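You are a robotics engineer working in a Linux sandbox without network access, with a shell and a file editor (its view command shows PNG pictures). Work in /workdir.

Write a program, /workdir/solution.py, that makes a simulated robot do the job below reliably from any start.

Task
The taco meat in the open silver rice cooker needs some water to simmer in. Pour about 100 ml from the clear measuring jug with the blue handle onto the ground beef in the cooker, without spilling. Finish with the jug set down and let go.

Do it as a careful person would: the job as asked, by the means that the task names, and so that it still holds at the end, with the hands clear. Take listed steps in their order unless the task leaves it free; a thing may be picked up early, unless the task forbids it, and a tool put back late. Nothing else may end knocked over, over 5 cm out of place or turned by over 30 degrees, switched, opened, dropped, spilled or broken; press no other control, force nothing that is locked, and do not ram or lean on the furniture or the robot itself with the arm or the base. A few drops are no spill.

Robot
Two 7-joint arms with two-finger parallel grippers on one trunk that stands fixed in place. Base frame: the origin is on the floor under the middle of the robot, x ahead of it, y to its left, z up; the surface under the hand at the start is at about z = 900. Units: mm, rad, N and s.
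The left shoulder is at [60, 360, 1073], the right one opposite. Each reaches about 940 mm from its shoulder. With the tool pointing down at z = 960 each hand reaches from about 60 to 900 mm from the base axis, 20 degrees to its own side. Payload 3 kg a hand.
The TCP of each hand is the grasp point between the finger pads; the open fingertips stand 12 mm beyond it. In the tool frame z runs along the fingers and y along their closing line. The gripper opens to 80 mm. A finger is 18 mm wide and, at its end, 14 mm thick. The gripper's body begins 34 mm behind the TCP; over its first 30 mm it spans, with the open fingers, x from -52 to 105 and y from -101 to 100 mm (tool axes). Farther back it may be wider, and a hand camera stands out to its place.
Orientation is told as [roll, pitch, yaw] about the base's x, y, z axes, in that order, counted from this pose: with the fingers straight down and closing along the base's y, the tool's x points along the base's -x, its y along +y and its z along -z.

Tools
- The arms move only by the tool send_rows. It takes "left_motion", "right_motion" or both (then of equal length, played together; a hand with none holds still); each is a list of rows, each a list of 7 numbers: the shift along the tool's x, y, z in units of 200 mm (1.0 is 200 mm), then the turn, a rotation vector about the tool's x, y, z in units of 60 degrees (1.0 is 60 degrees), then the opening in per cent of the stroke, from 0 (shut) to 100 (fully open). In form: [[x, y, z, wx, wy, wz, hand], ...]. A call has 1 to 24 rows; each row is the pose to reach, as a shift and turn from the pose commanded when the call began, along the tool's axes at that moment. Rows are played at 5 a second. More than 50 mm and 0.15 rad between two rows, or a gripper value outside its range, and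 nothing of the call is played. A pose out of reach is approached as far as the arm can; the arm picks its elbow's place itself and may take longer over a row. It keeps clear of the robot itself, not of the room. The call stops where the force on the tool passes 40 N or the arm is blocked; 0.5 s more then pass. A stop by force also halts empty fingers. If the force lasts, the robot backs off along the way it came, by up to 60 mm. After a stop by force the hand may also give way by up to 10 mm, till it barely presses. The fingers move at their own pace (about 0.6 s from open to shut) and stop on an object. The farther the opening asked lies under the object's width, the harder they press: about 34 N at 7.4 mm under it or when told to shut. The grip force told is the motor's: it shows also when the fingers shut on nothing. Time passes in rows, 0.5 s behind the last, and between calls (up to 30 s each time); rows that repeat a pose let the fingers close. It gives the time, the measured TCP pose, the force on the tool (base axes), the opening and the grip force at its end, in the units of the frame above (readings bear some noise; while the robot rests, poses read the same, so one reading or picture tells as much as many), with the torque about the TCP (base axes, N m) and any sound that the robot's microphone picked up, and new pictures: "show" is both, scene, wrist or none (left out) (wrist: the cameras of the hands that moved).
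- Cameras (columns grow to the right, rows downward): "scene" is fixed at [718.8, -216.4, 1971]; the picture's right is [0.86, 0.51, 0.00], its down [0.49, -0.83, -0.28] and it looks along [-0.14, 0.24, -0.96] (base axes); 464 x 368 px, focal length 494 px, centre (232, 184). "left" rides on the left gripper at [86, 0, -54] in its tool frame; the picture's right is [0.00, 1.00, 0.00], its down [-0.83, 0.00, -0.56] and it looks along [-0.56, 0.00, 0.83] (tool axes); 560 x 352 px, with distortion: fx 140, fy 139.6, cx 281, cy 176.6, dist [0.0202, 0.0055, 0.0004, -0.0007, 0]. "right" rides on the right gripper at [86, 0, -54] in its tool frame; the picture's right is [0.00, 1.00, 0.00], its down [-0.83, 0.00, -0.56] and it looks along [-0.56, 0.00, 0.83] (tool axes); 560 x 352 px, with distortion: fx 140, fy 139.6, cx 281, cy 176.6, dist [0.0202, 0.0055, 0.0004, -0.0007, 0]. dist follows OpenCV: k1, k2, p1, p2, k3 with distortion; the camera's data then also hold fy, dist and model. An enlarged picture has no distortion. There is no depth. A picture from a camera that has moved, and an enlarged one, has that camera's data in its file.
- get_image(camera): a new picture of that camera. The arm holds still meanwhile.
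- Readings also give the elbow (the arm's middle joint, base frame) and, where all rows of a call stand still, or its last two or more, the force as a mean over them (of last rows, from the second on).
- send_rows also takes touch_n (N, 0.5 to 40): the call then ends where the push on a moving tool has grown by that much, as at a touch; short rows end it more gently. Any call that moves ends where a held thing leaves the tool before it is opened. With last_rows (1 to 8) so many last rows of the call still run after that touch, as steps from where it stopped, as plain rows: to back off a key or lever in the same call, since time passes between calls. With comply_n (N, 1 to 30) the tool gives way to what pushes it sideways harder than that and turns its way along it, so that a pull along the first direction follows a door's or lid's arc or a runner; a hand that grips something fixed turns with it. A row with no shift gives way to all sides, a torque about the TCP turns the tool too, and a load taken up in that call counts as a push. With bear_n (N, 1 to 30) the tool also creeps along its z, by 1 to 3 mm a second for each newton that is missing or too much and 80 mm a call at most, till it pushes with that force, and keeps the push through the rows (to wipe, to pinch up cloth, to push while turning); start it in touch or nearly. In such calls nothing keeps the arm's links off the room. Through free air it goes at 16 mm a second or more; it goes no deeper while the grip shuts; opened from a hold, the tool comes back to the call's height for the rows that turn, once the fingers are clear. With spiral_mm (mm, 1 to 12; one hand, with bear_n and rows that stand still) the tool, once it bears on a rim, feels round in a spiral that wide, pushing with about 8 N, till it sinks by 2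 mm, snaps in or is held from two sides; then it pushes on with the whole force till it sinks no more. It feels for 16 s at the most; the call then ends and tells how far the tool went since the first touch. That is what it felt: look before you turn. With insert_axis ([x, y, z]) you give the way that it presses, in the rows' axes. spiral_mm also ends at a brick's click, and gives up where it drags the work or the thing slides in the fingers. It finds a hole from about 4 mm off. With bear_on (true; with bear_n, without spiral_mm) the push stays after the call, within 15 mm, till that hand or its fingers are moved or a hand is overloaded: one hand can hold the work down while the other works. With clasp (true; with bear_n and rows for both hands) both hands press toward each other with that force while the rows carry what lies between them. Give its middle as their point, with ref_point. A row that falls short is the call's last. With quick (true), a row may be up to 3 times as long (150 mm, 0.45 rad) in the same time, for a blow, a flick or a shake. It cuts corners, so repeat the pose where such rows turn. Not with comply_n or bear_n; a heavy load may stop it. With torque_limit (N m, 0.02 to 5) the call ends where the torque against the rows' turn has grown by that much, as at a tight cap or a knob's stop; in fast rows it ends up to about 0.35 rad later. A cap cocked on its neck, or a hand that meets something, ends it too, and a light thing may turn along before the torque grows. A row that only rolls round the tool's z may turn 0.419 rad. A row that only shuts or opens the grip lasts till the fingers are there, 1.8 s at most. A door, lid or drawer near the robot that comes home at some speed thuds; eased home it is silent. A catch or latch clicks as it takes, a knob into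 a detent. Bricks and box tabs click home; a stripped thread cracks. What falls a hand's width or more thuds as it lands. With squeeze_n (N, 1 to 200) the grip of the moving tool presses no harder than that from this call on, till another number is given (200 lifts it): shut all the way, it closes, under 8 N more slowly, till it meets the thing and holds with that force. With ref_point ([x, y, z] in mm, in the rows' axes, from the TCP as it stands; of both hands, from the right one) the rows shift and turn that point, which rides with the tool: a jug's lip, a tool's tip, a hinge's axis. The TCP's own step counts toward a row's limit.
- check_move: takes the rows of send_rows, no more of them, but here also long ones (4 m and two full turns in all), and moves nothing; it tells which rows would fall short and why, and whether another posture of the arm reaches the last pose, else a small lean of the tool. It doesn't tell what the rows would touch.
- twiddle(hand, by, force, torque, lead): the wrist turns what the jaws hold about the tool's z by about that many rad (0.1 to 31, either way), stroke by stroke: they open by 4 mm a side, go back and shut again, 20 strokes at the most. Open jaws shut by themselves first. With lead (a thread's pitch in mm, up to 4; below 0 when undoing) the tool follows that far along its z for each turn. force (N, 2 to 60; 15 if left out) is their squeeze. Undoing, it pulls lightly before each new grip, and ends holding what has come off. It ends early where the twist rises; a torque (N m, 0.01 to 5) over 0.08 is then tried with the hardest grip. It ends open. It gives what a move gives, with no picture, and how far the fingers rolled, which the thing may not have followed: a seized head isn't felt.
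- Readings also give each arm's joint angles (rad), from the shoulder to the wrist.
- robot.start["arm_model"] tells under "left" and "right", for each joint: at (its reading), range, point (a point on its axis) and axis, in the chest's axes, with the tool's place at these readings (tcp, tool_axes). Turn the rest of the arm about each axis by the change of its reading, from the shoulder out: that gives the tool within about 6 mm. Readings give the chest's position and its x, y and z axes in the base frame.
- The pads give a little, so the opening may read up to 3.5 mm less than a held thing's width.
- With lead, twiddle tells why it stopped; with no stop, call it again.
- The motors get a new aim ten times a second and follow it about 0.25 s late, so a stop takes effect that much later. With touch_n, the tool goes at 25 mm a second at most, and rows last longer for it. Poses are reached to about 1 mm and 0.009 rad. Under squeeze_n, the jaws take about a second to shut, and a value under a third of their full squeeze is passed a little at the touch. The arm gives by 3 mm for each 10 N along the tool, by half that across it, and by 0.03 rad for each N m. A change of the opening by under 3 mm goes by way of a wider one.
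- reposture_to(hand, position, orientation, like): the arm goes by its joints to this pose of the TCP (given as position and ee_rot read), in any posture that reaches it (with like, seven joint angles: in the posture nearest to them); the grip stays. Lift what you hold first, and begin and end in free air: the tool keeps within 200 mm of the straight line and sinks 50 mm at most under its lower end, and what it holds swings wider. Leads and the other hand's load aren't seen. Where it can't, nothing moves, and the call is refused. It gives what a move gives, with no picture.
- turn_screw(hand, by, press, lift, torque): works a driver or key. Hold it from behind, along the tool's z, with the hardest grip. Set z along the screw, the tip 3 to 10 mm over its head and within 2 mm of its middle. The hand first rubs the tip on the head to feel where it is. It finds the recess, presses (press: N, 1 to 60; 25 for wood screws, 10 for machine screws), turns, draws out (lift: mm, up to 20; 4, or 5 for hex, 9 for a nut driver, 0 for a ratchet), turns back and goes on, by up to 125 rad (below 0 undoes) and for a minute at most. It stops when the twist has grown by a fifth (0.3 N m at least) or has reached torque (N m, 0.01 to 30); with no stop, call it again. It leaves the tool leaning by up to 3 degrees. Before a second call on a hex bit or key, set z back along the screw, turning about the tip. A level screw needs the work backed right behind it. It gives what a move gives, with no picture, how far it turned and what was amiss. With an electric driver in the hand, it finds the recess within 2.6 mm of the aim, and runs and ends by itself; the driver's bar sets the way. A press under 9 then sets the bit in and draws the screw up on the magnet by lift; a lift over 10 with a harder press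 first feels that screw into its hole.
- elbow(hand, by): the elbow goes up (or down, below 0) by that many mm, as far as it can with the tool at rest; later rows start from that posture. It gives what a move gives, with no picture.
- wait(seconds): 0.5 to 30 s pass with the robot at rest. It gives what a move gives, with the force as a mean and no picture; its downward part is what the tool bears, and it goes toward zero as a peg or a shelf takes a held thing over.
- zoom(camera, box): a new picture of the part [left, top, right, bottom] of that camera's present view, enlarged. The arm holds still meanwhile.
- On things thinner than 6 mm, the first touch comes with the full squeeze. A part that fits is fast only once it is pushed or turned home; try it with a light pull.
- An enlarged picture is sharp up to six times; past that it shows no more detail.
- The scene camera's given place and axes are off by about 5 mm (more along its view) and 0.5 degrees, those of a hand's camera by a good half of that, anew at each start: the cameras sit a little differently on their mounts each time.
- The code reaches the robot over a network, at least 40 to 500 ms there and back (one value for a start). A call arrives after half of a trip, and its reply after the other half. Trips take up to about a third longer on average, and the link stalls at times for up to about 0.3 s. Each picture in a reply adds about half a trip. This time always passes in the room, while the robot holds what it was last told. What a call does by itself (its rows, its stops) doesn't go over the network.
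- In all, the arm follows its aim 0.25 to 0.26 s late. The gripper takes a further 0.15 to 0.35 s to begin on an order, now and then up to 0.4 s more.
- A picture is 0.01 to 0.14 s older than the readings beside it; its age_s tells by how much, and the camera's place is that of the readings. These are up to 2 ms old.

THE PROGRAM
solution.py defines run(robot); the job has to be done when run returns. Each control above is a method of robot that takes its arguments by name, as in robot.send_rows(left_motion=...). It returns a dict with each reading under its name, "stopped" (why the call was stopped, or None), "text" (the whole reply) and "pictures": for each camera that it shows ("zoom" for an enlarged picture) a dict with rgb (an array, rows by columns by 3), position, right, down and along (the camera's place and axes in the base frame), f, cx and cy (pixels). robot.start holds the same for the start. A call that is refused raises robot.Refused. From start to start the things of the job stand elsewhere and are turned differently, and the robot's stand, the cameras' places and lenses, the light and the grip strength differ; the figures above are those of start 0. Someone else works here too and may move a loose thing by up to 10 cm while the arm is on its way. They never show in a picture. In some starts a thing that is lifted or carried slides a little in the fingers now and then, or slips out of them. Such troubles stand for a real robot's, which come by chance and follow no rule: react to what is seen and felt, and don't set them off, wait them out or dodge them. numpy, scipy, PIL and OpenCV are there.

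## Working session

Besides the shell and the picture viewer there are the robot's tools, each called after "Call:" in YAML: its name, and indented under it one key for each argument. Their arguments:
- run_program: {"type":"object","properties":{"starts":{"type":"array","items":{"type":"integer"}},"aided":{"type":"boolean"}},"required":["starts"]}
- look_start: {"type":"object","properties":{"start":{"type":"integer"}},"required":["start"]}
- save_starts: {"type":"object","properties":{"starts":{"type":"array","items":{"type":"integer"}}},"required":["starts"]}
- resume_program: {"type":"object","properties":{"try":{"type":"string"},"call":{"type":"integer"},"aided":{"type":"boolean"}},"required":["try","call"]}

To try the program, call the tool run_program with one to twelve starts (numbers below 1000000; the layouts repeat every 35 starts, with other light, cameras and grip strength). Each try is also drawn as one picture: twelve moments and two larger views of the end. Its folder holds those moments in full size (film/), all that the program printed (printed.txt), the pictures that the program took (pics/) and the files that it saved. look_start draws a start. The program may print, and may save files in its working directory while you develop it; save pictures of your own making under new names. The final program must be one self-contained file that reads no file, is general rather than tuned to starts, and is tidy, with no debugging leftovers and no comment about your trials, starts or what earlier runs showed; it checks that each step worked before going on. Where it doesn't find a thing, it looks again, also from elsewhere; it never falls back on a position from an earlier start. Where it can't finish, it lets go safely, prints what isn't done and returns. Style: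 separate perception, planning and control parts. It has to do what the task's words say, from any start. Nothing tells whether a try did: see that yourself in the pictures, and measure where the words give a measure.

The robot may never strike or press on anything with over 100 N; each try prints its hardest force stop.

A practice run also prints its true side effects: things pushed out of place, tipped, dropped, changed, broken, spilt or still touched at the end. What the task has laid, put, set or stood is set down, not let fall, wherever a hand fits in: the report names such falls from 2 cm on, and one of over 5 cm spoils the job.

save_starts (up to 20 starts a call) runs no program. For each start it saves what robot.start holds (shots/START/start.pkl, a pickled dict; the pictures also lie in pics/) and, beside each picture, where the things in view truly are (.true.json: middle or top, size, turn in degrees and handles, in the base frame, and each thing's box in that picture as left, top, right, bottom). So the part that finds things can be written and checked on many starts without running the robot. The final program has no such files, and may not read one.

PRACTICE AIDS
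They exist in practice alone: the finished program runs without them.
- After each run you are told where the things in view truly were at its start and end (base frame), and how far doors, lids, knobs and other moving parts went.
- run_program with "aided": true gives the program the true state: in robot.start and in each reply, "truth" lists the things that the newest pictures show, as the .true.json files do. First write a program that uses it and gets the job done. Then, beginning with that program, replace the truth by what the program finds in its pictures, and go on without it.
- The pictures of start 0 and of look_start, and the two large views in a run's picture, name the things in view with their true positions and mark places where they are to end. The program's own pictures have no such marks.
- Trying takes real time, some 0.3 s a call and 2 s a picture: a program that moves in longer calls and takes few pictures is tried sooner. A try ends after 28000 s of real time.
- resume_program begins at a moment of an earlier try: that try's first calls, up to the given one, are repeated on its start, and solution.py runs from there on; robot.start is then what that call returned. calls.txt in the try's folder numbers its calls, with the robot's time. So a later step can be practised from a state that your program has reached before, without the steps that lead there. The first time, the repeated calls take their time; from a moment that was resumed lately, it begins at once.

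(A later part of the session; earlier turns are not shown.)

```bash
cd /workdir && cat src/a_head.py && cat src/c_planning.py
```

```text
"""Pour about 100 ml from the measuring jug onto the beef in the rice cooker.

The jug and the pot are found in the pictures. If the handle points the wrong way, the jug
is first turned, just clear of the counter. The left hand then takes the handle from the side,
weighs the jug, tips it over the pot until it is lighter by 100 g, and stands it down again.

Units are mm, rad, N and s. A pose is a 4 x 4 matrix in the base frame.
"""
from dataclasses import dataclass, replace
from functools import cached_property

import cv2
import numpy as np
from scipy.spatial.transform import Rotation

# ======================================================================================
# Geometry, and the shapes of the things
# ======================================================================================

UP = np.array([0.0, 0.0, 1.0])
COUNTER_Z = 900.0

# The jug's frame: origin in the middle of its foot, x toward the handle, z up.
JUG_HEIGHT = 145.0
JUG_RIM_RADIUS = 58.7
JUG_FOOT_RADIUS = 50.5
JUG_HANDLE = np.array([(62, 133), (83, 133), (94.3, 128.3), (99, 117), (97, 58),
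                       (94.3, 49.5), (88, 44), (60, 36.4)], float)
JUG_HANDLE_RADIUS = 5.5
JUG_MIDDLE = np.array([25.0, 0.0, 85.0])

POT_RADIUS = 94.0
POT_RIM_Z = COUNTER_Z + 159.0
BEEF_Z = POT_RIM_Z - 35.0
COOKER_RADIUS = 116.0
COOKER_TOP_Z = POT_RIM_Z + 3.0


def deg(angle):
    return np.radians(angle)


def wrap(angle):
    return (angle + np.pi) % (2 * np.pi) - np.pi


def heading(angle):
    return np.array([np.cos(angle), np.sin(angle), 0.0])


def turn(vector):
    """Rotation matrix of a rotation vector."""
    return cv2.Rodrigues(np.asarray(vector, float).reshape(3, 1))[0]


def turn_vector(matrix):
    return Rotation.from_matrix(matrix).as_rotvec()


def make_pose(position, rotation=np.eye(3)):
    pose = np.eye(4)
    pose[:3, :3] = rotation
    pose[:3, 3] = position
    return pose


def apply(pose, points):
    return np.asarray(points) @ pose[:3, :3].T + pose[:3, 3]


def inverse(pose):
    return make_pose(-pose[:3, :3].T @ pose[:3, 3], pose[:3, :3].T)


def shifted(pose, offset):
    return make_pose(pose[:3, 3] + offset, pose[:3, :3])


def difference(a, b):
    """Distance and angle between two poses."""
    return (np.linalg.norm(b[:3, 3] - a[:3, 3]),
            np.linalg.norm(turn_vector(a[:3, :3].T @ b[:3, :3])))


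def standing(xy, yaw):
    """Pose of a jug that stands on the counter."""
    return make_pose([xy[0], xy[1], COUNTER_Z], turn(yaw * UP))


def yaw_of(pose):
    return np.arctan2(pose[1, 0], pose[0, 0])


def lean_of(pose):
    return np.arccos(np.clip(pose[2, 2], -1, 1))


def ring(radius, z, angles):
    return np.c_[radius * np.cos(angles), radius * np.sin(angles), np.full(len(angles), z)]


# ======================================================================================
# Planning
# ======================================================================================

POUR_YAW = deg(103)        # the handle points to the pouring arm's side, away from the open lid
READY_TILT = deg(30)
PLANNED_TILT = deg(74)
CARRY_HEIGHT = COOKER_TOP_Z + 30 - COUNTER_Z
TURN_HEIGHT = 10.0         # a jug that is only turned stays just clear of the counter
JOINT_MARGIN = 0.12
CLEARANCE = 8.0


def tool_rotation(z_axis, x_axis):
    return np.c_[x_axis, np.cross(z_axis, x_axis), z_axis]


def side_grip():
    """Hand pose in the jug's frame, for pouring: one finger through the handle, one above it."""
    side = np.array([0, np.cos(deg(15)), np.sin(deg(15))])
    out = heading(0)
    cos, sin = np.cos(deg(28)), np.sin(deg(28))
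    return make_pose([75.3, 0, 133], tool_rotation(-cos * side - sin * out, cos * out - sin * side))


def top_grip(camera_side):
    """Hand pose in the jug's frame, for turning: from above on the handle's top bar."""
    return make_pose([73, 0, 127], tool_rotation(-UP, camera_side * heading(0)))


def lookout(side, x=420.0):
    """A hand pose out of the other arm's way, from which the camera overlooks the counter."""
    sign = 1 if side == "left" else -1
    ahead, pitch = heading(-sign * deg(15)), deg(65)
    return make_pose([x, sign * 340, COUNTER_Z + 520],
                     tool_rotation(np.cos(pitch) * ahead - np.sin(pitch) * UP,
                                   -np.sin(pitch) * ahead - np.cos(pitch) * UP))


def line(start, end, count):
    """count poses on the straight way from start (left out) to end."""
    swing = turn_vector(start[:3, :3].T @ end[:3, :3])
    return [make_pose(start[:3, 3] + (end[:3, 3] - start[:3, 3]) * k, start[:3, :3] @ turn(swing * k))
            for k in np.arange(1, count + 1) / count]


def backed_off(hand, distance):
    return shifted(hand, -distance * hand[:3, 2])


def approach(jug, grip):
    """Hand poses above the jug, just short of the handle, and on it."""
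    grasp = jug @ grip
    near = backed_off(grasp, 60)
    return shifted(near, (COUNTER_Z + 310 - near[2, 3]) * UP), near, grasp


def pouring(pot, tilt):
    """Jug pose at a tilt: the lip over the pot's middle, as low as the cooker's edge allows."""
    short = 22.0
    slope = np.clip(deg(94) - tilt, 0, deg(85))
    rise = min((COOKER_RADIUS - short) * np.tan(slope), JUG_HEIGHT * np.sin(slope))
    lip = np.r_[pot[:2], COOKER_TOP_Z + 18 + rise] + short * heading(POUR_YAW)
    rotation = turn(POUR_YAW * UP) @ turn([0, -tilt, 0])
    return make_pose(lip - rotation @ [-60, 0, JUG_HEIGHT], rotation)


def held_volume(tilt):
    """Millilitres that the jug keeps at a tilt."""
    z = np.arange(3.5, JUG_HEIGHT)
    radius = np.interp(z, [0, JUG_HEIGHT], [JUG_FOOT_RADIUS - 2, JUG_RIM_RADIUS - 1])
    edge = np.clip((-67 + (JUG_HEIGHT - z) / np.tan(tilt)) / radius, -1, 1)
    return (radius ** 2 * (np.arccos(-edge) + edge * np.sqrt(1 - edge ** 2))).sum() / 1000


def tilt_holding(volume):
    tilts = deg(np.arange(90, 20, -0.5))
    return np.interp(volume, [held_volume(tilt) for tilt in tilts], tilts)


def turning(jug, place, swing, count):
    """Poses of an upright jug on its way to a place while it turns by swing."""
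    return [standing(jug[:2, 3] + (place - jug[:2, 3]) * k, yaw_of(jug) + swing * k)
            for k in np.arange(1, count + 1) / count]


def landing(hand, jug):
    """Hand poses that bring a held jug's lowest edge down to the counter and right it about that edge.

    The hand turns along only a little: a jug that leans far hangs loose in the fingers.
    """
    foot = apply(jug, ring(JUG_FOOT_RADIUS, 0, deg(np.arange(0, 360, 5))))
    edge = foot[foot[:, 2].argmin()]
    landed = np.r_[edge[:2], COUNTER_Z + 6]
    axis = np.cross(jug[:3, 2], UP)
    axis /= max(np.linalg.norm(axis), 1e-9)
    lean = lean_of(jug)
    return [make_pose(landed + turn(k * lean * axis) @ (hand[:3, 3] - edge),
                      turn(k * min(lean, deg(12)) * axis) @ hand[:3, :3])
            for k in np.linspace(0, 1, 2 + int(lean / deg(8)))]


class Kinematics:
    """One arm's joints; all methods work on a batch of postures at once."""

    HAND_BALLS = np.array([(0, y, -68, 40) for y in (-65, -22, 22, 65)]
                          + [(84, 0, -60, 27), (0, 0, -10, 22), (0, 0, -130, 52)], float)
    STRAIGHT_ELBOW = 0.5

    def __init__(self, start, side):
        model = start["arm_model"][side]
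        chest = make_pose(start["chest position"], np.array(start["chest axes"]).T)
        self.rest = np.array(model["at"], float)
        self.low, self.high = np.array(model["range"], float).T
        self.points = apply(chest, model["point"])
        self.axes = np.array(model["axis"]) @ chest[:3, :3].T
        self.axes /= np.linalg.norm(self.axes, axis=1, keepdims=True)
        self.tool = chest @ make_pose(model["tcp"], np.array(model["tool_axes"]).T)

    def forward(self, joints):
        """Tool poses, and the joints' points and axes."""
        chain = np.tile(np.eye(4), (len(joints), 1, 1))
        points, axes = [], []
        for point, axis, angle in zip(self.points, self.axes, (joints - self.rest).T):
            points.append(chain[:, :3, :3] @ point + chain[:, :3, 3])
            axes.append(chain[:, :3, :3] @ axis)
            link = np.tile(np.eye(4), (len(joints), 1, 1))
            link[:, :3, :3] = Rotation.from_rotvec(angle[:, None] * axis).as_matrix()
            link[:, :3, 3] = point - link[:, :3, :3] @ point
            chain = chain @ link
        return chain @ self.tool, np.stack(points, 1), np.stack(axes, 1)

    def reach(self, goals, joints, rounds):
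        """Postures for the goal poses, by the least change from joints, and which got there."""
        for _ in range(rounds):
            tool, points, axes = self.forward(joints)
            swing = Rotation.from_matrix(goals[:, :3, :3] @ tool[:, :3, :3].transpose(0, 2, 1))
            error = np.c_[(goals[:, :3, 3] - tool[:, :3, 3]) / 300, swing.as_rotvec()]
            slopes = np.concatenate([np.cross(axes, tool[:, None, :3, 3] - points) / 300, axes], 2)
            normal = slopes.transpose(0, 2, 1) @ slopes + 1e-3 * np.eye(6)
            change = (slopes @ np.linalg.solve(normal, error[..., None]))[..., 0]
            change /= np.maximum(1, np.abs(change).max(1, keepdims=True) / 0.3)
            joints = np.clip(joints + change, self.low, self.high)
        return joints, np.linalg.norm(error, axis=1) < 0.01

    def margin(self, joints):
        limits = np.minimum(joints - self.low, self.high - joints).min(1)
        return np.minimum(limits, joints[:, 3] - self.STRAIGHT_ELBOW)

    def balls(self, joints):
        """Centres and radii of balls that cover the arm."""
        tool, points, axes = self.forward(joints)
        shoulder, elbow, wrist, last = points[:, 1], points[:, 3], points[:, 5], points[:, 6]
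        links = [(shoulder, 120), (elbow, 85), ((2 * elbow + wrist) / 3, 70), ((elbow + 2 * wrist) / 3, 75),
                 (wrist + 55 * axes[:, 5], 70), (wrist - 55 * axes[:, 5], 70), (last, 70)]
        hand = self.HAND_BALLS[:, :3] @ tool[:, :3, :3].transpose(0, 2, 1) + tool[:, None, :3, 3]
        return (np.concatenate([np.stack([centre for centre, _ in links], 1), hand], 1),
                np.r_[[radius for _, radius in links], self.HAND_BALLS[:, 3]])


@dataclass
class Plan:
    grip: np.ndarray            # hand pose in the jug's frame
    path: list                  # hand poses; the first is above the jug
    place: np.ndarray = None    # for a turn: where the jug is to stand
    swing: float = 0.0          # for a turn: by how much
    cost: float = 0.0
    joints: np.ndarray = None   # posture at the first pose


class Planner:
    """Chooses grips and postures for one arm while the other one stands still."""

    def __init__(self, kinematics, joints, other_balls, pot, jug):
        self.kinematics = kinematics
        self.joints = joints
        self.other_centres, self.other_radii = other_balls
        self.pot = pot
        self.jug = jug

    def clearance(self, joints, floor):
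        """Least distance to the floor level, the cooker, the other arm and the work area's bounds."""
        centres, radii = self.kinematics.balls(joints)
        x, y, z = np.moveaxis(centres, 2, 0)
        beside = np.hypot(x - self.pot[0], y - self.pot[1]) - COOKER_RADIUS
        cooker = np.hypot(np.maximum(beside, 0), np.maximum(z - COOKER_TOP_Z, 0))
        other = np.linalg.norm(centres[:, :, None] - self.other_centres, axis=3) - self.other_radii
        right_bound = min(-540, self.jug[1, 3] - 200)
        gaps = np.minimum.reduce([z - floor, cooker, other.min(2) - 20, y - right_bound,
                                  self.pot[0] + 90 - x]) - radii
        trunk = x - 50 - radii
        return np.minimum(gaps[:, 1:].min(1), trunk[:, 4:].min(1))

    def ranked(self, plans):
        """The plans that the arm can follow with room to spare, each in its best posture, best first."""
        seeds = [self.kinematics.rest + [-0.3 * swivel, 0, swivel, 0.5, 0, 0, roll]
                 for swivel in (-0.5, 0, 0.5, 1.0) for roll in (-2.8, -1.4, 0, 1.2)]
        paths = np.repeat([plan.path for plan in plans], len(seeds), axis=0)
        first, reached = self.kinematics.reach(paths[:, 0], np.tile(seeds, (len(plans), 1)), 25)
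        alive = np.flatnonzero(reached)
        spare = np.full(len(paths), 3.0)

        def keep(joints, floor, reached=True):
            spare[alive] = np.minimum.reduce([spare[alive], self.kinematics.margin(joints) / JOINT_MARGIN,
                                              self.clearance(joints, floor) / CLEARANCE])
            return (spare[alive] >= 1) & reached

        joints = first[alive]
        for k in range(paths.shape[1]):
            if len(alive):
                joints, reached = self.kinematics.reach(paths[alive, k], joints, 3)
                fine = keep(joints, COUNTER_Z, reached)
                alive, joints = alive[fine], joints[fine]
        for k in np.linspace(0.3, 0.9, 5):
            if len(alive):
                alive = alive[keep(self.joints + (first[alive] - self.joints) * k, COUNTER_Z + JUG_HEIGHT)]

        travel = np.abs(first - self.joints)[:, :6].sum(1)
        cost = np.repeat([plan.cost for plan in plans], len(seeds)) - spare + 0.2 * travel
        best = {}
        for k in alive[np.argsort(cost[alive])]:
            best.setdefault(k // len(seeds), first[k])
        return [replace(plans[index], joints=joints) for index, joints in best.items()]

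    def pour_plan(self, jug):
        grip = side_grip()
        above, near, grasp = approach(jug, grip)
        raised = shifted(grasp, CARRY_HEIGHT * UP)
        tipping = [pouring(self.pot, tilt) @ grip for tilt in np.linspace(READY_TILT, PLANNED_TILT, 7)]
        return Plan(grip, [above] + line(above, near, 4) + line(near, grasp, 2) + line(grasp, raised, 4)
                    + line(raised, tipping[0], 12) + tipping)

    def pours(self):
        """Ways to take the jug as it stands and pour from it."""
        return self.ranked([self.pour_plan(self.jug)])

    def pouring_stands(self):
        """Poses between the robot and the cooker from which this arm could take the jug and pour.

        Those come first in the choice that still do when the jug ends a little nearer or turned.
        """
        farthest = min(self.pot[0] - COOKER_RADIUS - 140, 560)
        grid = [(x, y, yaw) for x in (farthest, farthest - 40) for y in (-30, 20, 70, 120)
                for yaw in range(135, 211, 15)]
        plans = [replace(self.pour_plan(standing((x - 15, y), deg(yaw))), place=(x, y, yaw)) for x, y, yaw in grid]
        able = {plan.place for plan in self.ranked(plans)}
        safe = {(x, y, yaw) for x, y, yaw in able if {(x, y, yaw - 15), (x, y, yaw + 15)} <= able}
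        return [standing((x, y), deg(yaw)) for x, y, yaw in sorted(safe or able)]

    def turn_plan(self, grip, place, swing, cost):
        above, near, grasp = approach(self.jug, grip)
        moving = [shifted(pose @ grip, TURN_HEIGHT * UP) for pose in turning(self.jug, place, swing, 20)]
        leaving = line(moving[-1], shifted(moving[-1], above[:3, 3] - grasp[:3, 3]), 3)
        return Plan(grip, [above] + line(above, grasp, 3) + moving + leaving, place, swing, cost)

    def turns(self, stands):
        """Ways to bring the jug to one of the stands, or else part of the way."""
        for share in (1.0, 0.5):
            plans = []
            for stand in stands:
                shift = stand[:2, 3] - self.jug[:2, 3]
                short_way = wrap(yaw_of(stand) - yaw_of(self.jug))
                for swing in (short_way, short_way - np.sign(short_way) * 2 * np.pi):
                    cost = 0.3 * abs(swing) + np.linalg.norm(shift) / 300
                    plans += [self.turn_plan(top_grip(camera_side), self.jug[:2, 3] + share * shift,
                                             share * swing, cost)
                              for camera_side in (-1, 1) if abs(swing) < deg(230)]
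            plans = self.ranked(plans) if plans else []
            if plans:
                return plans
        return []
```

```bash
cd /workdir && cat src/d_control.py && cat src/z_trace.py && cat build.sh rep.py ed.py
```

```text
# ======================================================================================
# Control
# ======================================================================================

TARGET_ML = 100.0
NEWTON_PER_ML = 0.00981
EMPTY_JUG_N = 1.55
STEEPEST_TILT = deg(88)
APPROACH_OPENING = 48      # per cent
TOOL_DOWN = np.diag([-1.0, 1.0, -1.0])


class Setback(Exception):
    """A step went wrong; it can be tried again from the lookouts."""


class Failure(Exception):
    """The job can't be finished."""


class Arm:
    """One arm: its readings, and moves that raise Setback unless they arrive."""

    def __init__(self, robot, side):
        self.robot = robot
        self.side = side
        self.kinematics = Kinematics(robot.start, side)
        self.read(robot.start)
        self.aim = self.pose
        self.opening = 100
        self.lookout_joints = self.joints

    def read(self, reply):
        rotation = Rotation.from_euler("xyz", reply[f"{self.side}_ee_rot"]).as_matrix() @ TOOL_DOWN
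        self.pose = make_pose(reply[f"{self.side}_position"], rotation)
        self.joints = np.array(reply[f"{self.side}_joint angles"], float)
        self.gap = reply[f"{self.side}_finger_gap"]

    def confirm(self, reply, goal):
        self.read(reply)
        distance, angle = difference(self.pose, goal)
        arrived = not reply["stopped"] and distance < 7 and angle < 0.06
        self.aim = goal if arrived else self.pose
        if not arrived:
            raise Setback(f"the {self.side} arm: {reply['stopped'] or 'a move fell short'}")

    def play(self, poses, **options):
        for first in range(0, len(poses), 24):
            batch = poses[first:first + 24]
            steps = [inverse(self.aim) @ pose for pose in batch]
            rows = [np.r_[step[:3, 3] / 200, turn_vector(step[:3, :3]) / deg(60), self.opening].tolist()
                    for step in steps]
            self.confirm(self.robot.send_rows(**{f"{self.side}_motion": rows}, **options), batch[-1])

    def move(self, goals, step=35.0, swing=0.1, **options):
        """Go straight from goal to goal, by at most step and swing a row."""
        poses = []
        for start, end in zip([self.aim] + goals, goals):
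            distance, angle = difference(start, end)
            poses += line(start, end, int(max(distance / step, angle / swing)) + 1)
        self.play(poses, **options)

    def reposture(self, goal, joints):
        angles = Rotation.from_matrix(goal[:3, :3] @ TOOL_DOWN).as_euler("xyz")
        self.confirm(self.robot.reposture_to(hand=self.side, position=goal[:3, 3].tolist(),
                                             orientation=angles.tolist(), like=joints.tolist()), goal)

    def set_opening(self, opening):
        self.opening = opening
        self.play([self.aim] * 3)

    def load(self, seconds):
        """Mean downward force on the resting tool."""
        reply = self.robot.wait(seconds=seconds)
        self.read(reply)
        return -reply[f"{self.side}_mean force"][2]

    def balls(self):
        centres, radii = self.kinematics.balls(self.joints[None])
        return centres[0], radii


class Cameras:
    """Takes pictures; remembers each camera's last full view, to aim enlargements by."""

    def __init__(self, robot):
        self.robot = robot
        self.last = {}

    def look(self, camera):
        self.last[camera] = View(camera, self.robot.get_image(camera=camera)["pictures"][camera])
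        return self.last[camera]

    def look_all(self):
        return [self.look(camera) for camera in ("scene", "left", "right")]

    def close_ups(self, cameras, point, radius):
        """Enlarged views of a ball, from cameras that have not moved since their last full view."""
        boxes = {camera: self.last[camera].box_round(point, radius) for camera in cameras}
        return [View(camera, self.robot.zoom(camera=camera, box=box)["pictures"]["zoom"])
                for camera, box in boxes.items() if box]


class Job:
    def __init__(self, robot):
        self.robot = robot
        self.left, self.right = Arm(robot, "left"), Arm(robot, "right")
        self.cameras = Cameras(robot)
        self.pot = None             # middle of the pot's rim
        self.jug = None             # where the jug stands, or is to be stood down
        self.worker = None          # the arm that is away from its lookout
        self.planned_grip = None    # hand pose in the jug's frame, as planned
        self.grip = None            # the same as last seen, while the jug is held
        self.full_weight = None
        self.poured = 0.0
        self.pour_done = False

    def other(self, arm):
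        return self.right if arm is self.left else self.left

    # ---- Looking ----

    def survey(self):
        """Find the pot and the jug, from other lookouts if need be."""
        for x in (420, 340, 500, 420):
            for arm in (self.left, self.right):
                if difference(arm.aim, lookout(arm.side, x))[0] > 5:
                    arm.move([lookout(arm.side, x)])
                    arm.lookout_joints = arm.joints
            views = self.cameras.look_all()
            pot, jug = find_pot(views), find_jug(views)
            if pot is not None and jug:
                self.pot, self.jug = pot, jug.pose
                return
        raise Failure("the pot was not found" if pot is None else "the jug was not found standing")

    def jug_views(self, arm, pose):
        watchers = [self.other(arm).side, "scene"]
        return [self.cameras.look(arm.side)] + self.cameras.close_ups(watchers, apply(pose, JUG_MIDDLE), 140)

    def check_jug(self, arm):
        """Measure the standing jug again from close by."""
        fit = fit_jug(self.jug_views(arm, self.jug), self.jug)
        distance, angle = difference(fit.pose, self.jug)
        trace("check_jug", fit, distance, angle)
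        if fit.rim < 0.6 or not fit.good or distance > 15 or angle > deg(10):
            raise Setback("the jug is not where it was seen")
        self.jug = fit.pose

    def check_pot(self):
        pot = fit_pot(self.cameras.close_ups(["right", "scene"], self.pot, 140), self.pot)
        if pot is None:
            pot = find_pot([self.cameras.look("right"), self.cameras.look("scene")])
        if pot is None:
            raise Setback("the pot is not to be seen")
        trace("pot", pot)
        self.pot = pot

    def see_grip(self):
        """Measure how the jug lies in the hand. Tells whether it was seen."""
        arm = self.worker
        expected = arm.pose @ inverse(self.grip)
        views = self.jug_views(arm, expected)
        best = fit_jug(views, expected, upright=False)
        if best.rim < 0.7 or not best.good:
            guesses = [make_pose(arm.pose[:3, 3], expected[:3, :3] @ turn(deg([roll, pitch, yaw])))
                       @ make_pose(-self.grip[:3, 3])
                       for roll in (-12, 0, 12) for pitch in (-30, -15, 0, 15) for yaw in (-15, 0, 15)]
            rough = max((fit_jug(views, guess, False, (16, 12, 8)) for guess in guesses),
                        key=lambda fit: fit.score)
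            best = max(best, fit_jug(views, rough.pose, upright=False), key=lambda fit: fit.score)
        seen = best.rim > 0.5 and best.good
        if seen:
            self.grip = inverse(best.pose) @ arm.pose
        trace("see_grip", best, self.planned_grip, self.grip, arm)
        return seen

    def check_grip(self):
        if self.worker.gap < 6:
            raise Setback("the jug has left the fingers")
        if not self.see_grip():
            raise Setback("the held jug is not to be seen")
        distance, angle = difference(self.grip, self.planned_grip)
        if distance > 25 or angle > deg(22):
            raise Setback("the jug has slid in the fingers")

    # ---- Taking the jug and putting it back ----

    def planner(self, arm):
        return Planner(arm.kinematics, arm.joints, self.other(arm).balls(), self.pot, self.jug)

    def go_above(self, arm, plans):
        """Bring the hand above the jug for the first of the plans that the robot accepts."""
        for plan in plans[:6]:
            try:
                self.worker = arm
                arm.reposture(plan.path[0], plan.joints)
                return plan
            except self.robot.Refused as refusal:
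                self.worker = None
                print(f"Refused: {refusal}")
        raise Failure("no way to the jug was accepted")

    def take(self, arm, grip):
        """From above the jug: go to its handle, shut the fingers on it and lift it just clear."""
        self.check_jug(arm)
        arm.opening = APPROACH_OPENING
        arm.move([approach(self.jug, grip)[1]], step=10, touch_n=8)
        self.check_jug(arm)
        arm.aim = arm.pose
        arm.move(list(approach(self.jug, grip)[1:]), step=10, touch_n=6)
        self.planned_grip = self.grip = grip
        arm.set_opening(0)
        trace("shut", arm)
        if not 8 < arm.gap < 22:
            raise Setback("the fingers missed the handle")
        arm.move([shifted(arm.aim, TURN_HEIGHT * UP)], step=3)

    def stand_down(self):
        """Lower the held jug till the counter bears it."""
        arm = self.worker
        self.see_grip()
        poses = landing(arm.pose, arm.pose @ inverse(self.grip))
        if arm.pose[2, 3] > poses[0][2, 3] + 20:
            arm.move([shifted(poses[0], 15 * UP)], step=15)
        arm.move(poses, step=4, swing=0.03)
        for _ in range(30):
            load = arm.load(1.0)
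            trace("feel", load, arm)
            if load < 0:
                return
            arm.move([shifted(arm.aim, -1.2 * UP)])
        raise Setback("the counter was not felt under the jug")

    def carry_back(self):
        """Bring the held jug, by way of the carrying height, over the place where it stood."""
        arm = self.worker
        home = self.jug @ self.planned_grip
        if arm.aim[2, 3] < home[2, 3] + 75:
            return
        if np.linalg.norm(arm.aim[:2, 3] - home[:2, 3]) > 30:
            self.tip_back()
            arm.move([shifted(home, (CARRY_HEIGHT + 15) * UP)], step=15, swing=0.05)
        arm.move([shifted(home, 70 * UP)], step=15, swing=0.05)

    def leave(self):
        """Stand a held jug down, let go, and take the working arm back to its lookout."""
        arm = self.worker
        if arm is None:
            return
        if self.grip is not None:
            self.carry_back()
            if arm.load(1.5) > 0.8 or arm.gap > 6:
                self.stand_down()
        arm.set_opening(APPROACH_OPENING)
        self.grip = None
        clear = backed_off(arm.aim, 70) if arm.aim[2, 3] < COUNTER_Z + 200 else arm.aim
        arm.move([clear], step=12)
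        arm.move([shifted(clear, max(0, COUNTER_Z + 330 - clear[2, 3]) * UP)])
        arm.reposture(lookout(arm.side), arm.lookout_joints)
        self.worker = None

    def turn_jug(self):
        """Turn and shift the jug so that the left hand can take it from the side."""
        stands = self.planner(self.left).pouring_stands()
        arms = (self.left, self.right) if self.jug[1, 3] > -40 else (self.right, self.left)
        for arm in arms:
            plans = self.planner(arm).turns(stands)
            if plans:
                break
        else:
            raise Failure("neither arm can turn the jug to where it could be poured from")
        plan = self.go_above(arm, plans)
        trace("turn", arm, plan)
        self.take(arm, plan.grip)
        arm.move([shifted(pose @ plan.grip, TURN_HEIGHT * UP)
                  for pose in turning(self.jug, plan.place, plan.swing, 12)], step=15, swing=0.08)
        self.jug = standing(plan.place, yaw_of(self.jug) + plan.swing)

    # ---- Pouring ----

    def tilt(self):
        return lean_of(self.worker.aim @ inverse(self.grip))

    def tip_to(self, tilt, swing=0.03):
        count = int(abs(tilt - self.tilt()) / swing) + 1
        tilts = np.linspace(self.tilt(), tilt, count + 1)[1:]
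        self.worker.move([pouring(self.pot, angle) @ self.grip for angle in tilts], step=15, swing=0.1)

    def tip_back(self):
        if self.tilt() > READY_TILT + deg(3):
            self.tip_to(READY_TILT, swing=0.06)

    def weigh(self, seconds):
        """Millilitres gone from the jug; ends early if that is plainly more than the target."""
        loads = []
        for _ in range(int(seconds / 3)):
            loads.append(self.left.load(3))
            latest = (self.full_weight - loads[-1]) / NEWTON_PER_ML
            if self.left.gap < 6:
                raise Setback("the jug has left the fingers")
            if latest > TARGET_ML + 40 and self.tilt() > READY_TILT + deg(3):
                return latest
        trace("weigh", (self.full_weight - np.array(loads)) / NEWTON_PER_ML)
        return (self.full_weight - np.mean(loads)) / NEWTON_PER_ML

    def pour_in_steps(self, volume):
        """Tip the jug step by step, each smaller, till the target has run out.

        volume is the first guess at what the jug held when full; the weights correct it.
        """
        for step in range(12):
            goal = min(TARGET_ML + 3, (self.poured + TARGET_ML) / 2 + 10)
            tilt = tilt_holding(volume - goal)
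            if tilt > STEEPEST_TILT:
                raise Failure("the jug holds too little water")
            self.tip_to(tilt)
            self.check_grip()
            trace("tilt", np.degrees(tilt), np.degrees(self.tilt()), goal, volume)
            if self.weigh(6) > TARGET_ML + 20:
                break
            self.poured = max(0.0, self.weigh(15))
            latest = self.poured + held_volume(self.tilt())
            volume = latest if step == 0 or self.poured < 40 else 0.35 * volume + 0.65 * latest
            if volume - held_volume(self.tilt()) > TARGET_ML - 4:
                break
        return volume

    def pour(self, plans):
        arm = self.left
        plan = self.go_above(arm, plans)
        trace("pour", arm, plan)
        self.take(arm, plan.grip)
        arm.move([shifted(arm.aim, 30 * UP)], step=5)
        self.check_grip()
        self.check_pot()
        raised = shifted(self.jug, CARRY_HEIGHT * UP)
        arm.move([raised @ self.grip], step=15, swing=0.05)
        self.check_grip()
        arm.move([pouring(self.pot, READY_TILT) @ self.grip], step=15, swing=0.05)
        if self.full_weight is None:
            arm.load(1.0)
            self.full_weight = arm.load(30)
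        else:
            self.poured = self.weigh(24)
        trace("full", self.full_weight)
        volume = (self.full_weight - EMPTY_JUG_N) / NEWTON_PER_ML
        for _ in range(4):
            if self.poured > TARGET_ML - 10:
                self.pour_done = True
                return
            self.check_pot()
            self.check_grip()
            volume = self.pour_in_steps(volume)
            self.tip_back()
            self.poured = self.weigh(27)
            trace("poured", self.poured)
        raise Setback("too little water has run out")

    # ---- The whole job ----

    def do(self):
        for _ in range(12):
            try:
                self.leave()
                self.survey()
                trace("survey", self.jug, self.pot)
                if self.pour_done:
                    return
                plans = self.planner(self.left).pours()
                if plans:
                    self.pour(plans)
                else:
                    self.turn_jug()
            except Setback as setback:
                print(f"Setback: {setback}")
                trace("SETBACK", setback)
        raise Failure("too many setbacks")


def run(robot):
    job = Job(robot)
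    trace("start", job)
    try:
        job.do()
        print(f"Done: about {job.poured:.0f} ml poured by weight; the jug stands on the counter.")
    except (Failure, robot.Refused) as failure:
        print(f"Not done: {failure}. About {job.poured:.0f} ml poured.")
        try:
            job.leave()
        except (Setback, robot.Refused) as setback:
            print(f"The jug could not be put back properly: {setback}")


_J = {}
def _p(*a):
    with open('trace.txt', 'a') as f: print(*a, file=f)
def _d(p):
    e = Rotation.from_matrix(p[:3, :3]).as_euler('ZYX', degrees=True)
    return f'h{np.round(apply(p,[99,0,88]),1)} ypr{np.round(e,1)}'
def _truth():
    rep = _J.get('rep')
    for t in (rep or []):
        if t['name'] == 'measuring jug':
            return f" TRUE h{t['handles'][0]} yaw {t['yaw']} tilt {t['tilt']} z {t['foot_top_z']}"
    return ''
def trace(tag, *args):
    np.set_printoptions(precision=2, suppress=True, linewidth=250)
    if tag == 'start':
        job = args[0]; robot = job.robot; _J.clear(); open('trace.txt', 'w').close()
        class Spy:
            Refused = robot.Refused; start = robot.start
            def __getattr__(self, name):
                f = getattr(robot, name)
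                def g(**kw):
                    rep = f(**kw); _J['t'] = rep.get('t') or _J.get('t'); _J['n'] = _J.get('n', 0) + 1
                    if rep.get('truth') and any(t['name'] == 'measuring jug' for t in rep['truth']): _J['rep'] = rep['truth']
                    if rep['stopped']: _p('   STOP', _J['n'], rep['stopped'])
                    if 'sound' in rep.get('text', '') or 'thud' in rep.get('text', ''): _p('   TEXT', name, ' | '.join(l for l in rep['text'].splitlines() if not l.startswith(('left_', 'right_', 'chest', 't:', 'truth')))[:200])
                    return rep
                return g
        job.robot = job.left.robot = job.right.robot = job.cameras.robot = Spy()
        return
    out = []
    if tag == 'see_grip':
        fit, pg, g, arm = args
        rel = pg @ inverse(g)
        args = (fit, 'G', g[:3, 3], 'inhand ypr', Rotation.from_matrix(rel[:3, :3]).as_euler('ZYX', degrees=True), 'gap', arm.gap)
    for a in args:
        if isinstance(a, JugFit): out.append(f'{_d(a.pose)} rim {a.rim:.2f} hd {a.handle:.2f}')
        elif isinstance(a, Arm): out.append(f'{a.side} p{a.pose[:3,3]} q{a.joints} gap {a.gap}')
        elif isinstance(a, Plan): out.append(f'plan q{a.joints} place {a.place} swing {np.degrees(a.swing):.0f} cam {a.grip[0,0]:.0f}')
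        elif isinstance(a, np.ndarray) and a.shape == (4, 4): out.append(_d(a))
        elif isinstance(a, float): out.append(f'{a:.2f}')
        else: out.append(str(a))
    _p(f"#{_J.get('n')} t{_J.get('t')} {tag}", *out, _truth() if tag in ('see_grip', 'check_jug', 'survey') else '')
cat src/a_head.py src/b_perception.py src/c_planning.py src/d_control.py src/z_trace.py > sol.py
cp sol.py solution.py
import sys,glob,re,numpy as np
for d in sorted(glob.glob(f'runs/{sys.argv[1]}_*'),key=lambda d:int(d.split('start')[1])):
    L=open(d+'/trace.txt').read().splitlines()
    num=lambda s:[float(x) for x in re.findall(r'-?\d+\.?\d*(?:e-?\d+)?',s)]
    out=[];G=[]
    for l in L:
        w=l.split()
        if 'SETBACK' in l or 'STOP' in l or 'TEXT' in l: out.append('!'+l.strip()[:130])
        elif w[2]=='turn': out.append('turn-'+w[3][0]+l.split('swing')[1].split()[0])
        elif w[2]=='pour': out.append('POUR')
        elif w[2]=='shut': out.append('gap'+w[-1])
        elif w[2]=='see_grip':
            g=num(l.split(' G ')[1].split('gap')[0]);rim=l.split('rim ')[1].split()[0]
            s='G(%.0f %.0f %.0f|%.0f %.0f %.0f)'%tuple(g[:6])+(f'rim{rim}' if float(rim)<0.7 else '')
            if not G or np.abs(np.array(g[:6])-G[-1]).max()>3.5 or float(rim)<0.7: out.append(s)
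            G.append(np.array(g[:6]))
        elif w[2]=='full': out.append('W'+w[3])
        elif w[2]=='poured': out.append('=> '+w[3])
        elif w[2]=='tilt': out.append('t'+w[4][:4])
    print(d.split('start')[1],' '.join(out))
def sub(f,*pairs):
    s=open(f).read()
    for a,b in pairs:
        assert s.count(a)==1,(f,a,s.count(a))
        s=s.replace(a,b)
    open(f,'w').write(s)
```

```bash
cd /workdir && cat src/b_perception.py
```

```text
# ======================================================================================
# Perception
# ======================================================================================

CELL = 2.5                                   # size of a cell in the maps seen from above
MAP_X = np.arange(150.0, 1150.0, CELL)
MAP_Y = np.arange(-650.0, 650.0, CELL)


class View:
    """A picture with the place and lens of its camera."""

    def __init__(self, camera, picture):
        self.camera = camera
        self.rgb = np.asarray(picture["rgb"], np.float32)[..., :3]
        self.origin = np.array(picture["position"], float)
        self.axes = np.array([picture["right"], picture["down"], picture["along"]], float)
        self.focal = np.array([picture["f"], picture.get("fy") or picture["f"]], float)
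        self.centre = np.array([picture["cx"], picture["cy"]], float)
        self.dist = np.zeros(5) if picture.get("dist") is None else np.array(picture["dist"])

    @cached_property
    def log_rgb(self):
        return np.log(self.rgb + 12)

    @cached_property
    def blue(self):
        return self.log_rgb[..., 2] - self.log_rgb[..., :2].mean(2)

    @cached_property
    def grey(self):
        return self.log_rgb.mean(2)

    @cached_property
    def brown(self):
        red, green, blue = np.moveaxis(cv2.GaussianBlur(self.log_rgb, (0, 0), 1.0), 2, 0)
        return (np.clip((red - green - 0.1) / 0.2, 0, 1) * np.clip((red - blue - 0.3) / 0.3, 0, 1))

    def mount_error(self, distance=700.0):
        """How far off the camera's given place and axes may put a thing at that distance."""
        return np.hypot(1.5, 0.005 * distance) * (1.8 if self.camera == "scene" else 1.0)

    def project(self, points):
        """Pixels of base-frame points; those behind the camera land far off the picture."""
        local = (np.asarray(points, float) - self.origin) @ self.axes.T
        ahead = local[..., 2] > 0.25 * np.linalg.norm(local, axis=-1)
        depth = np.where(ahead, local[..., 2], 1e6)
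        x, y = local[..., 0] / depth, local[..., 1] / depth
        k1, k2, p1, p2, k3 = self.dist
        r2 = x * x + y * y
        gain = 1 + r2 * (k1 + r2 * (k2 + r2 * k3))
        bent = np.stack([x * gain + 2 * p1 * x * y + p2 * (r2 + 2 * x * x),
                         y * gain + p1 * (r2 + 2 * y * y) + 2 * p2 * x * y], -1)
        return np.where(ahead[..., None], self.centre + self.focal * bent, -1e4)

    def sample(self, image, points):
        """Values of the image at a grid of base-frame points, and which of them are in view."""
        pixels = self.project(points).astype(np.float32)
        height, width = image.shape
        inside = np.all((pixels >= 0) & (pixels <= (width - 1, height - 1)), -1)
        values = cv2.remap(image, pixels, None, cv2.INTER_LINEAR, borderMode=cv2.BORDER_REPLICATE)
        return values, inside

    def from_above(self, image, z):
        x, y = np.meshgrid(MAP_X, MAP_Y, indexing="ij")
        return self.sample(image, np.stack([x, y, np.full_like(x, z)], -1))

    def box_round(self, point, radius):
        """Pixel box round a ball, or None where that is out of view."""
        u, v = self.project(point)
        height, width = self.rgb.shape[:2]
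        if not (0 <= u < width and 0 <= v < height):
            return None
        half = radius * self.focal[0] / ((point - self.origin) @ self.axes[2])
        return [int(max(0, u - half)), int(max(0, v - half)),
                int(min(width, u + half)), int(min(height, v + half))]


def band_mean(values, inside, inner, outer):
    """For each map cell, the mean of a map over the part of a ring round it that is in view."""
    reach = np.arange(-int(outer / CELL) - 1, int(outer / CELL) + 2) * CELL
    radius = np.hypot(*np.meshgrid(reach, reach))
    kernel = ((radius >= inner) & (radius <= outer)).astype(np.float32)
    kernel /= kernel.sum()
    share = cv2.filter2D(inside.astype(np.float32), -1, kernel, borderType=cv2.BORDER_CONSTANT)
    total = cv2.filter2D(values * inside, -1, kernel, borderType=cv2.BORDER_CONSTANT)
    return total / np.maximum(share, 1e-3), share


def strongest_cells(score, count, apart):
    score = score.copy()
    cells = []
    for _ in range(count):
        i, j = np.unravel_index(score.argmax(), score.shape)
        cells.append((i, j))
        n = int(apart / CELL)
        score[max(0, i - n):i + n + 1, max(0, j - n):j + n + 1] = -np.inf
    return cells


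def spread(score, reach):
    size = 2 * int(reach / CELL) + 1
    return cv2.dilate(score, cv2.getStructuringElement(cv2.MORPH_ELLIPSE, (size, size)))


# ---- The jug: its blue rim, foot ring and handle are matched as thin tubes ----

def jug_tubes():
    """Points, tangents, tube radii and part names along the jug's blue parts."""
    angles = deg(np.arange(4, 360, 8))
    round_part = angles[np.abs(wrap(angles + np.pi / 2)) > deg(24)]    # the rim bulges toward -y
    lengths = np.r_[0, np.cumsum(np.linalg.norm(np.diff(JUG_HANDLE, axis=0), axis=1))]

    def handle(along):
        return np.c_[np.interp(along, lengths, JUG_HANDLE[:, 0]), np.zeros(len(along)),
                     np.interp(along, lengths, JUG_HANDLE[:, 1])]

    along = np.arange(3, lengths[-1] - 3, 4.0)
    parts = [("rim", ring(JUG_RIM_RADIUS, JUG_HEIGHT - 1, round_part),
              ring(1, 0, round_part + np.pi / 2), 1.5),
             ("foot", ring(JUG_FOOT_RADIUS, 1.5, angles), ring(1, 0, angles + np.pi / 2), 1.5),
             ("handle", handle(along), handle(along + 3) - handle(along - 3), JUG_HANDLE_RADIUS)]
    tangents = np.vstack([part[2] for part in parts])
    return (np.vstack([part[1] for part in parts]),
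            tangents / np.linalg.norm(tangents, axis=1, keepdims=True),
            np.concatenate([np.full(len(part[1]), part[3]) for part in parts]),
            np.concatenate([np.full(len(part[1]), part[0]) for part in parts]))


TUBE_POINTS, TUBE_TANGENTS, TUBE_RADII, TUBE_PARTS = jug_tubes()


@dataclass
class JugFit:
    pose: np.ndarray
    rim: float          # share of the rim that shows where the pose puts it, in the best view
    handle: float       # the same for the handle

    @property
    def good(self):
        return self.rim > 0.3 and self.handle > 0.3

    @property
    def score(self):
        return self.rim * self.handle


def find_ridges(view, pose, reach):
    """Look across each tube for a blue ridge.

    Gives the tubes' points, the directions across them, how far along these the ridges lie,
    and how sure each is.
    """
    points = apply(pose, TUBE_POINTS)
    rays = points - view.origin
    distance = np.linalg.norm(rays, axis=1)
    across = np.cross(TUBE_TANGENTS @ pose[:3, :3].T, rays / distance[:, None])
    broadside = np.linalg.norm(across, axis=1)
    across /= np.maximum(broadside, 1e-6)[:, None]

    step = 0.5
    pixel = distance / view.focal[0]
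    half = np.round(np.clip(np.maximum(TUBE_RADII, pixel), 0, 7) / step).astype(int)[:, None]
    flank = np.round(np.clip(1.5 * pixel, 2.5, 6) / step).astype(int)[:, None]
    shifts = np.arange(-int(reach / step), int(reach / step) + 1)
    middle = shifts[-1] + half.max() + flank.max()
    offsets = np.arange(-middle, middle + 1) * step
    profile, inside = view.sample(view.blue, points[:, None] + offsets[:, None] * across[:, None])
    sums = np.c_[np.zeros(len(points)), np.cumsum(np.minimum(profile, 1.0), axis=1)]

    def mean(first, last):
        ends = [np.take_along_axis(sums, middle + shifts + k, 1) for k in (first, last + 1)]
        return (ends[1] - ends[0]) / (last + 1 - first)

    core, left, right = mean(-half, half), mean(-half - flank, -half - 1), mean(half + 1, half + flank)
    response = core - 0.25 * (left + right) - 0.5 * np.maximum(left, right)
    best = (response * (1 - 0.3 * (shifts / shifts[-1]) ** 2)).argmax(1)
    rows = np.arange(len(points))
    contrast = (core - np.maximum(left, right))[rows, best]
    sure = np.clip((contrast - 0.03) / 0.09, 0, 1) * inside[:, middle] * (broadside > 0.4)
    return points, across, shifts[best] * step, sure


def fit_jug(views, guess, upright=True, reaches=(12, 9, 6, 4, 3, 3)):
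    """Fit the jug's pose to the views; each camera may be off by its mount's error."""
    pose = guess.copy()
    errors = np.zeros((len(views), 3))
    slack = [30, 30, 0.01, 1e-5, 1e-5, 0.5] if upright else [15, 15, 15, 0.25, 0.25, 0.25]
    distances = [np.linalg.norm(apply(pose, JUG_MIDDLE) - view.origin) for view in views]
    mounts = [view.mount_error(distance) for view, distance in zip(views, distances)]
    prior = 1 / np.r_[slack, np.repeat(mounts, 3)] ** 2
    for reach in reaches:
        pivot = apply(pose, JUG_MIDDLE)
        slopes, misses, weights = [], [], []
        for k, view in enumerate(views):
            points, across, miss, sure = find_ridges(view, shifted(pose, errors[k]), reach)
            slope = np.zeros((len(points), len(prior)))
            slope[:, :3] = slope[:, 6 + 3 * k:9 + 3 * k] = across
            slope[:, 3:6] = np.cross(points - pivot, across)
            noise = 1.0 + distances[k] / view.focal[0]
            slopes.append(slope)
            misses.append(miss)
            weights.append(sure / noise ** 2)
        slope, miss, weight = np.vstack(slopes), np.concatenate(misses), np.concatenate(weights)
        pull = -prior * np.r_[np.zeros(6), errors.ravel()]
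        change = np.zeros(len(prior))
        for softness in (reach, reach / 2, reach / 4, 1.0):
            robust = weight / (1 + ((miss - slope @ change) / softness) ** 2)
            change = np.linalg.solve((slope.T * robust) @ slope + np.diag(prior),
                                     slope.T @ (robust * miss) + pull)
        rotation = turn(change[3:6])
        pose = make_pose(pivot + change[:3] - rotation @ pivot, rotation) @ pose
        errors += change[6:].reshape(-1, 3)

    shares = {"rim": [], "handle": []}
    for view, error in zip(views, errors):
        _, _, miss, sure = find_ridges(view, shifted(pose, error), 4)
        for part, values in shares.items():
            values.append((sure * (np.abs(miss) <= 2))[TUBE_PARTS == part].mean())
    return JugFit(pose, max(shares["rim"]), max(shares["handle"]))


def handle_direction(views, centres):
    """Yaw at which the handle covers the most blue; centres holds the rim's middle in each view."""
    yaws = deg(np.arange(0, 360, 3))
    handle = TUBE_POINTS[TUBE_PARTS == "handle"]
    score = np.zeros(len(yaws))
    for view, centre in zip(views, centres):
        points = np.array([apply(standing(centre, yaw), handle) for yaw in yaws])
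        values, inside = view.sample(view.blue, points)
        if inside.any():
            score += (np.clip(values - np.median(values[inside]), 0, 0.6) * inside).mean(1)
    return yaws[score.argmax()]


def find_jug(views):
    """Search the whole counter for the standing jug. Gives its fit, or None."""
    maps = []
    for view in views:
        blue, inside = view.from_above(view.blue, COUNTER_Z + JUG_HEIGHT - 1)
        thin = cv2.morphologyEx(blue, cv2.MORPH_TOPHAT, np.ones((7, 7), np.uint8))
        thin = np.minimum(thin, 0.25)
        on, share = band_mean(thin, inside, JUG_RIM_RADIUS - 2, JUG_RIM_RADIUS + 2)
        off, _ = band_mean(thin, inside, JUG_RIM_RADIUS + 8, JUG_RIM_RADIUS + 16)
        maps.append(np.maximum(on - off, 0) * share)
    total = sum(spread(score, 2 * view.mount_error()) + 0.1 * score
                for view, score in zip(views, maps))
    fits = []
    for i, j in strongest_cells(total, 4, 30):
        near = np.hypot(*np.meshgrid(MAP_X - MAP_X[i], MAP_Y - MAP_Y[j], indexing="ij")) < 18
        cells = [np.unravel_index((score * near + 1e-6 * near).argmax(), near.shape) for score in maps]
        centres = [(MAP_X[a], MAP_Y[b]) for a, b in cells]
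        guess = standing((MAP_X[i], MAP_Y[j]), handle_direction(views, centres))
        fits.append(fit_jug(views, guess, reaches=(16, 12, 9, 6, 4, 3)))
    best = max(fits, key=lambda fit: fit.score)
    return best if best.good else None


# ---- The pot: brown beef inside a bright rim inside a dark ring ----

def find_pot(views):
    """Search the whole counter for the pot. Gives the middle of its rim, or None."""
    total = 0
    for view in views:
        grey, inside = view.from_above(view.grey, POT_RIM_Z)
        bright, share = band_mean(grey, inside, POT_RADIUS - 8, POT_RADIUS - 1)
        dark, _ = band_mean(grey, inside, POT_RADIUS + 4, POT_RADIUS + 14)
        rim_brown, _ = band_mean(*view.from_above(view.brown, POT_RIM_Z), POT_RADIUS - 5, POT_RADIUS + 12)
        beef, _ = band_mean(*view.from_above(view.brown, BEEF_Z), 0, 55)
        score = np.clip(bright - dark, 0, 1.5) * beef * (1 - rim_brown) * np.clip(4 * share - 1, 0, 1)
        total = total + spread(score, view.mount_error()) + 0.1 * score
    for i, j in strongest_cells(total, 3, 30):
        if total[i, j] > 0.15:
            centre = fit_pot(views, np.array([MAP_X[i], MAP_Y[j], POT_RIM_Z]))
            if centre is not None:
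                return centre
    return None


def fit_pot_rim(view, guess):
    """Middle of the rim's outer edge in one view, and the share of that edge that shows."""
    centre = guess.copy()
    outward = ring(1, 0, deg(np.arange(0, 360, 5)))
    rows = np.arange(len(outward))
    for reach in (20, 12, 8, 5):
        radii = POT_RADIUS + np.arange(-reach - 5, reach + 6)
        grey, inside = view.sample(view.grey, centre + radii[:, None] * outward[:, None])
        drop = -cv2.filter2D(grey, -1, np.array([[-1, -1, -1, -2, -2, 0, 2, 2, 1, 1, 1]]) / 7)[:, 5:-5]
        best = drop.argmax(1)
        miss = best - float(reach)
        sure = np.clip(drop[rows, best] / 0.5, 0, 1) * inside.all(1)
        change = np.zeros(2)
        for softness in (reach, reach / 2, 2.0, 2.0):
            weight = sure / (1 + ((miss - outward[:, :2] @ change) / softness) ** 2)
            change = np.linalg.solve((outward[:, :2].T * weight) @ outward[:, :2] + 0.1 * np.eye(2),
                                     outward[:, :2].T @ (weight * miss))
        centre[:2] += change
    return centre, (sure * (np.abs(miss - outward[:, :2] @ change) <= 2.5)).mean()


def fit_pot(views, guess):
    """Middle of the pot's rim near a guess, as a weighted mean over the views, or None."""
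    centres, weights = [], []
    for view in views:
        centre, share = fit_pot_rim(view, guess)
        if share > 0.4:
            distance = np.linalg.norm(guess - view.origin)
            slant = distance / abs(view.origin[2] - guess[2])
            noise = np.hypot(view.mount_error(distance), distance / view.focal[0]) * slant
            centres.append(centre)
            weights.append(share / noise ** 2)
    return np.average(centres, axis=0, weights=weights) if centres else None
```

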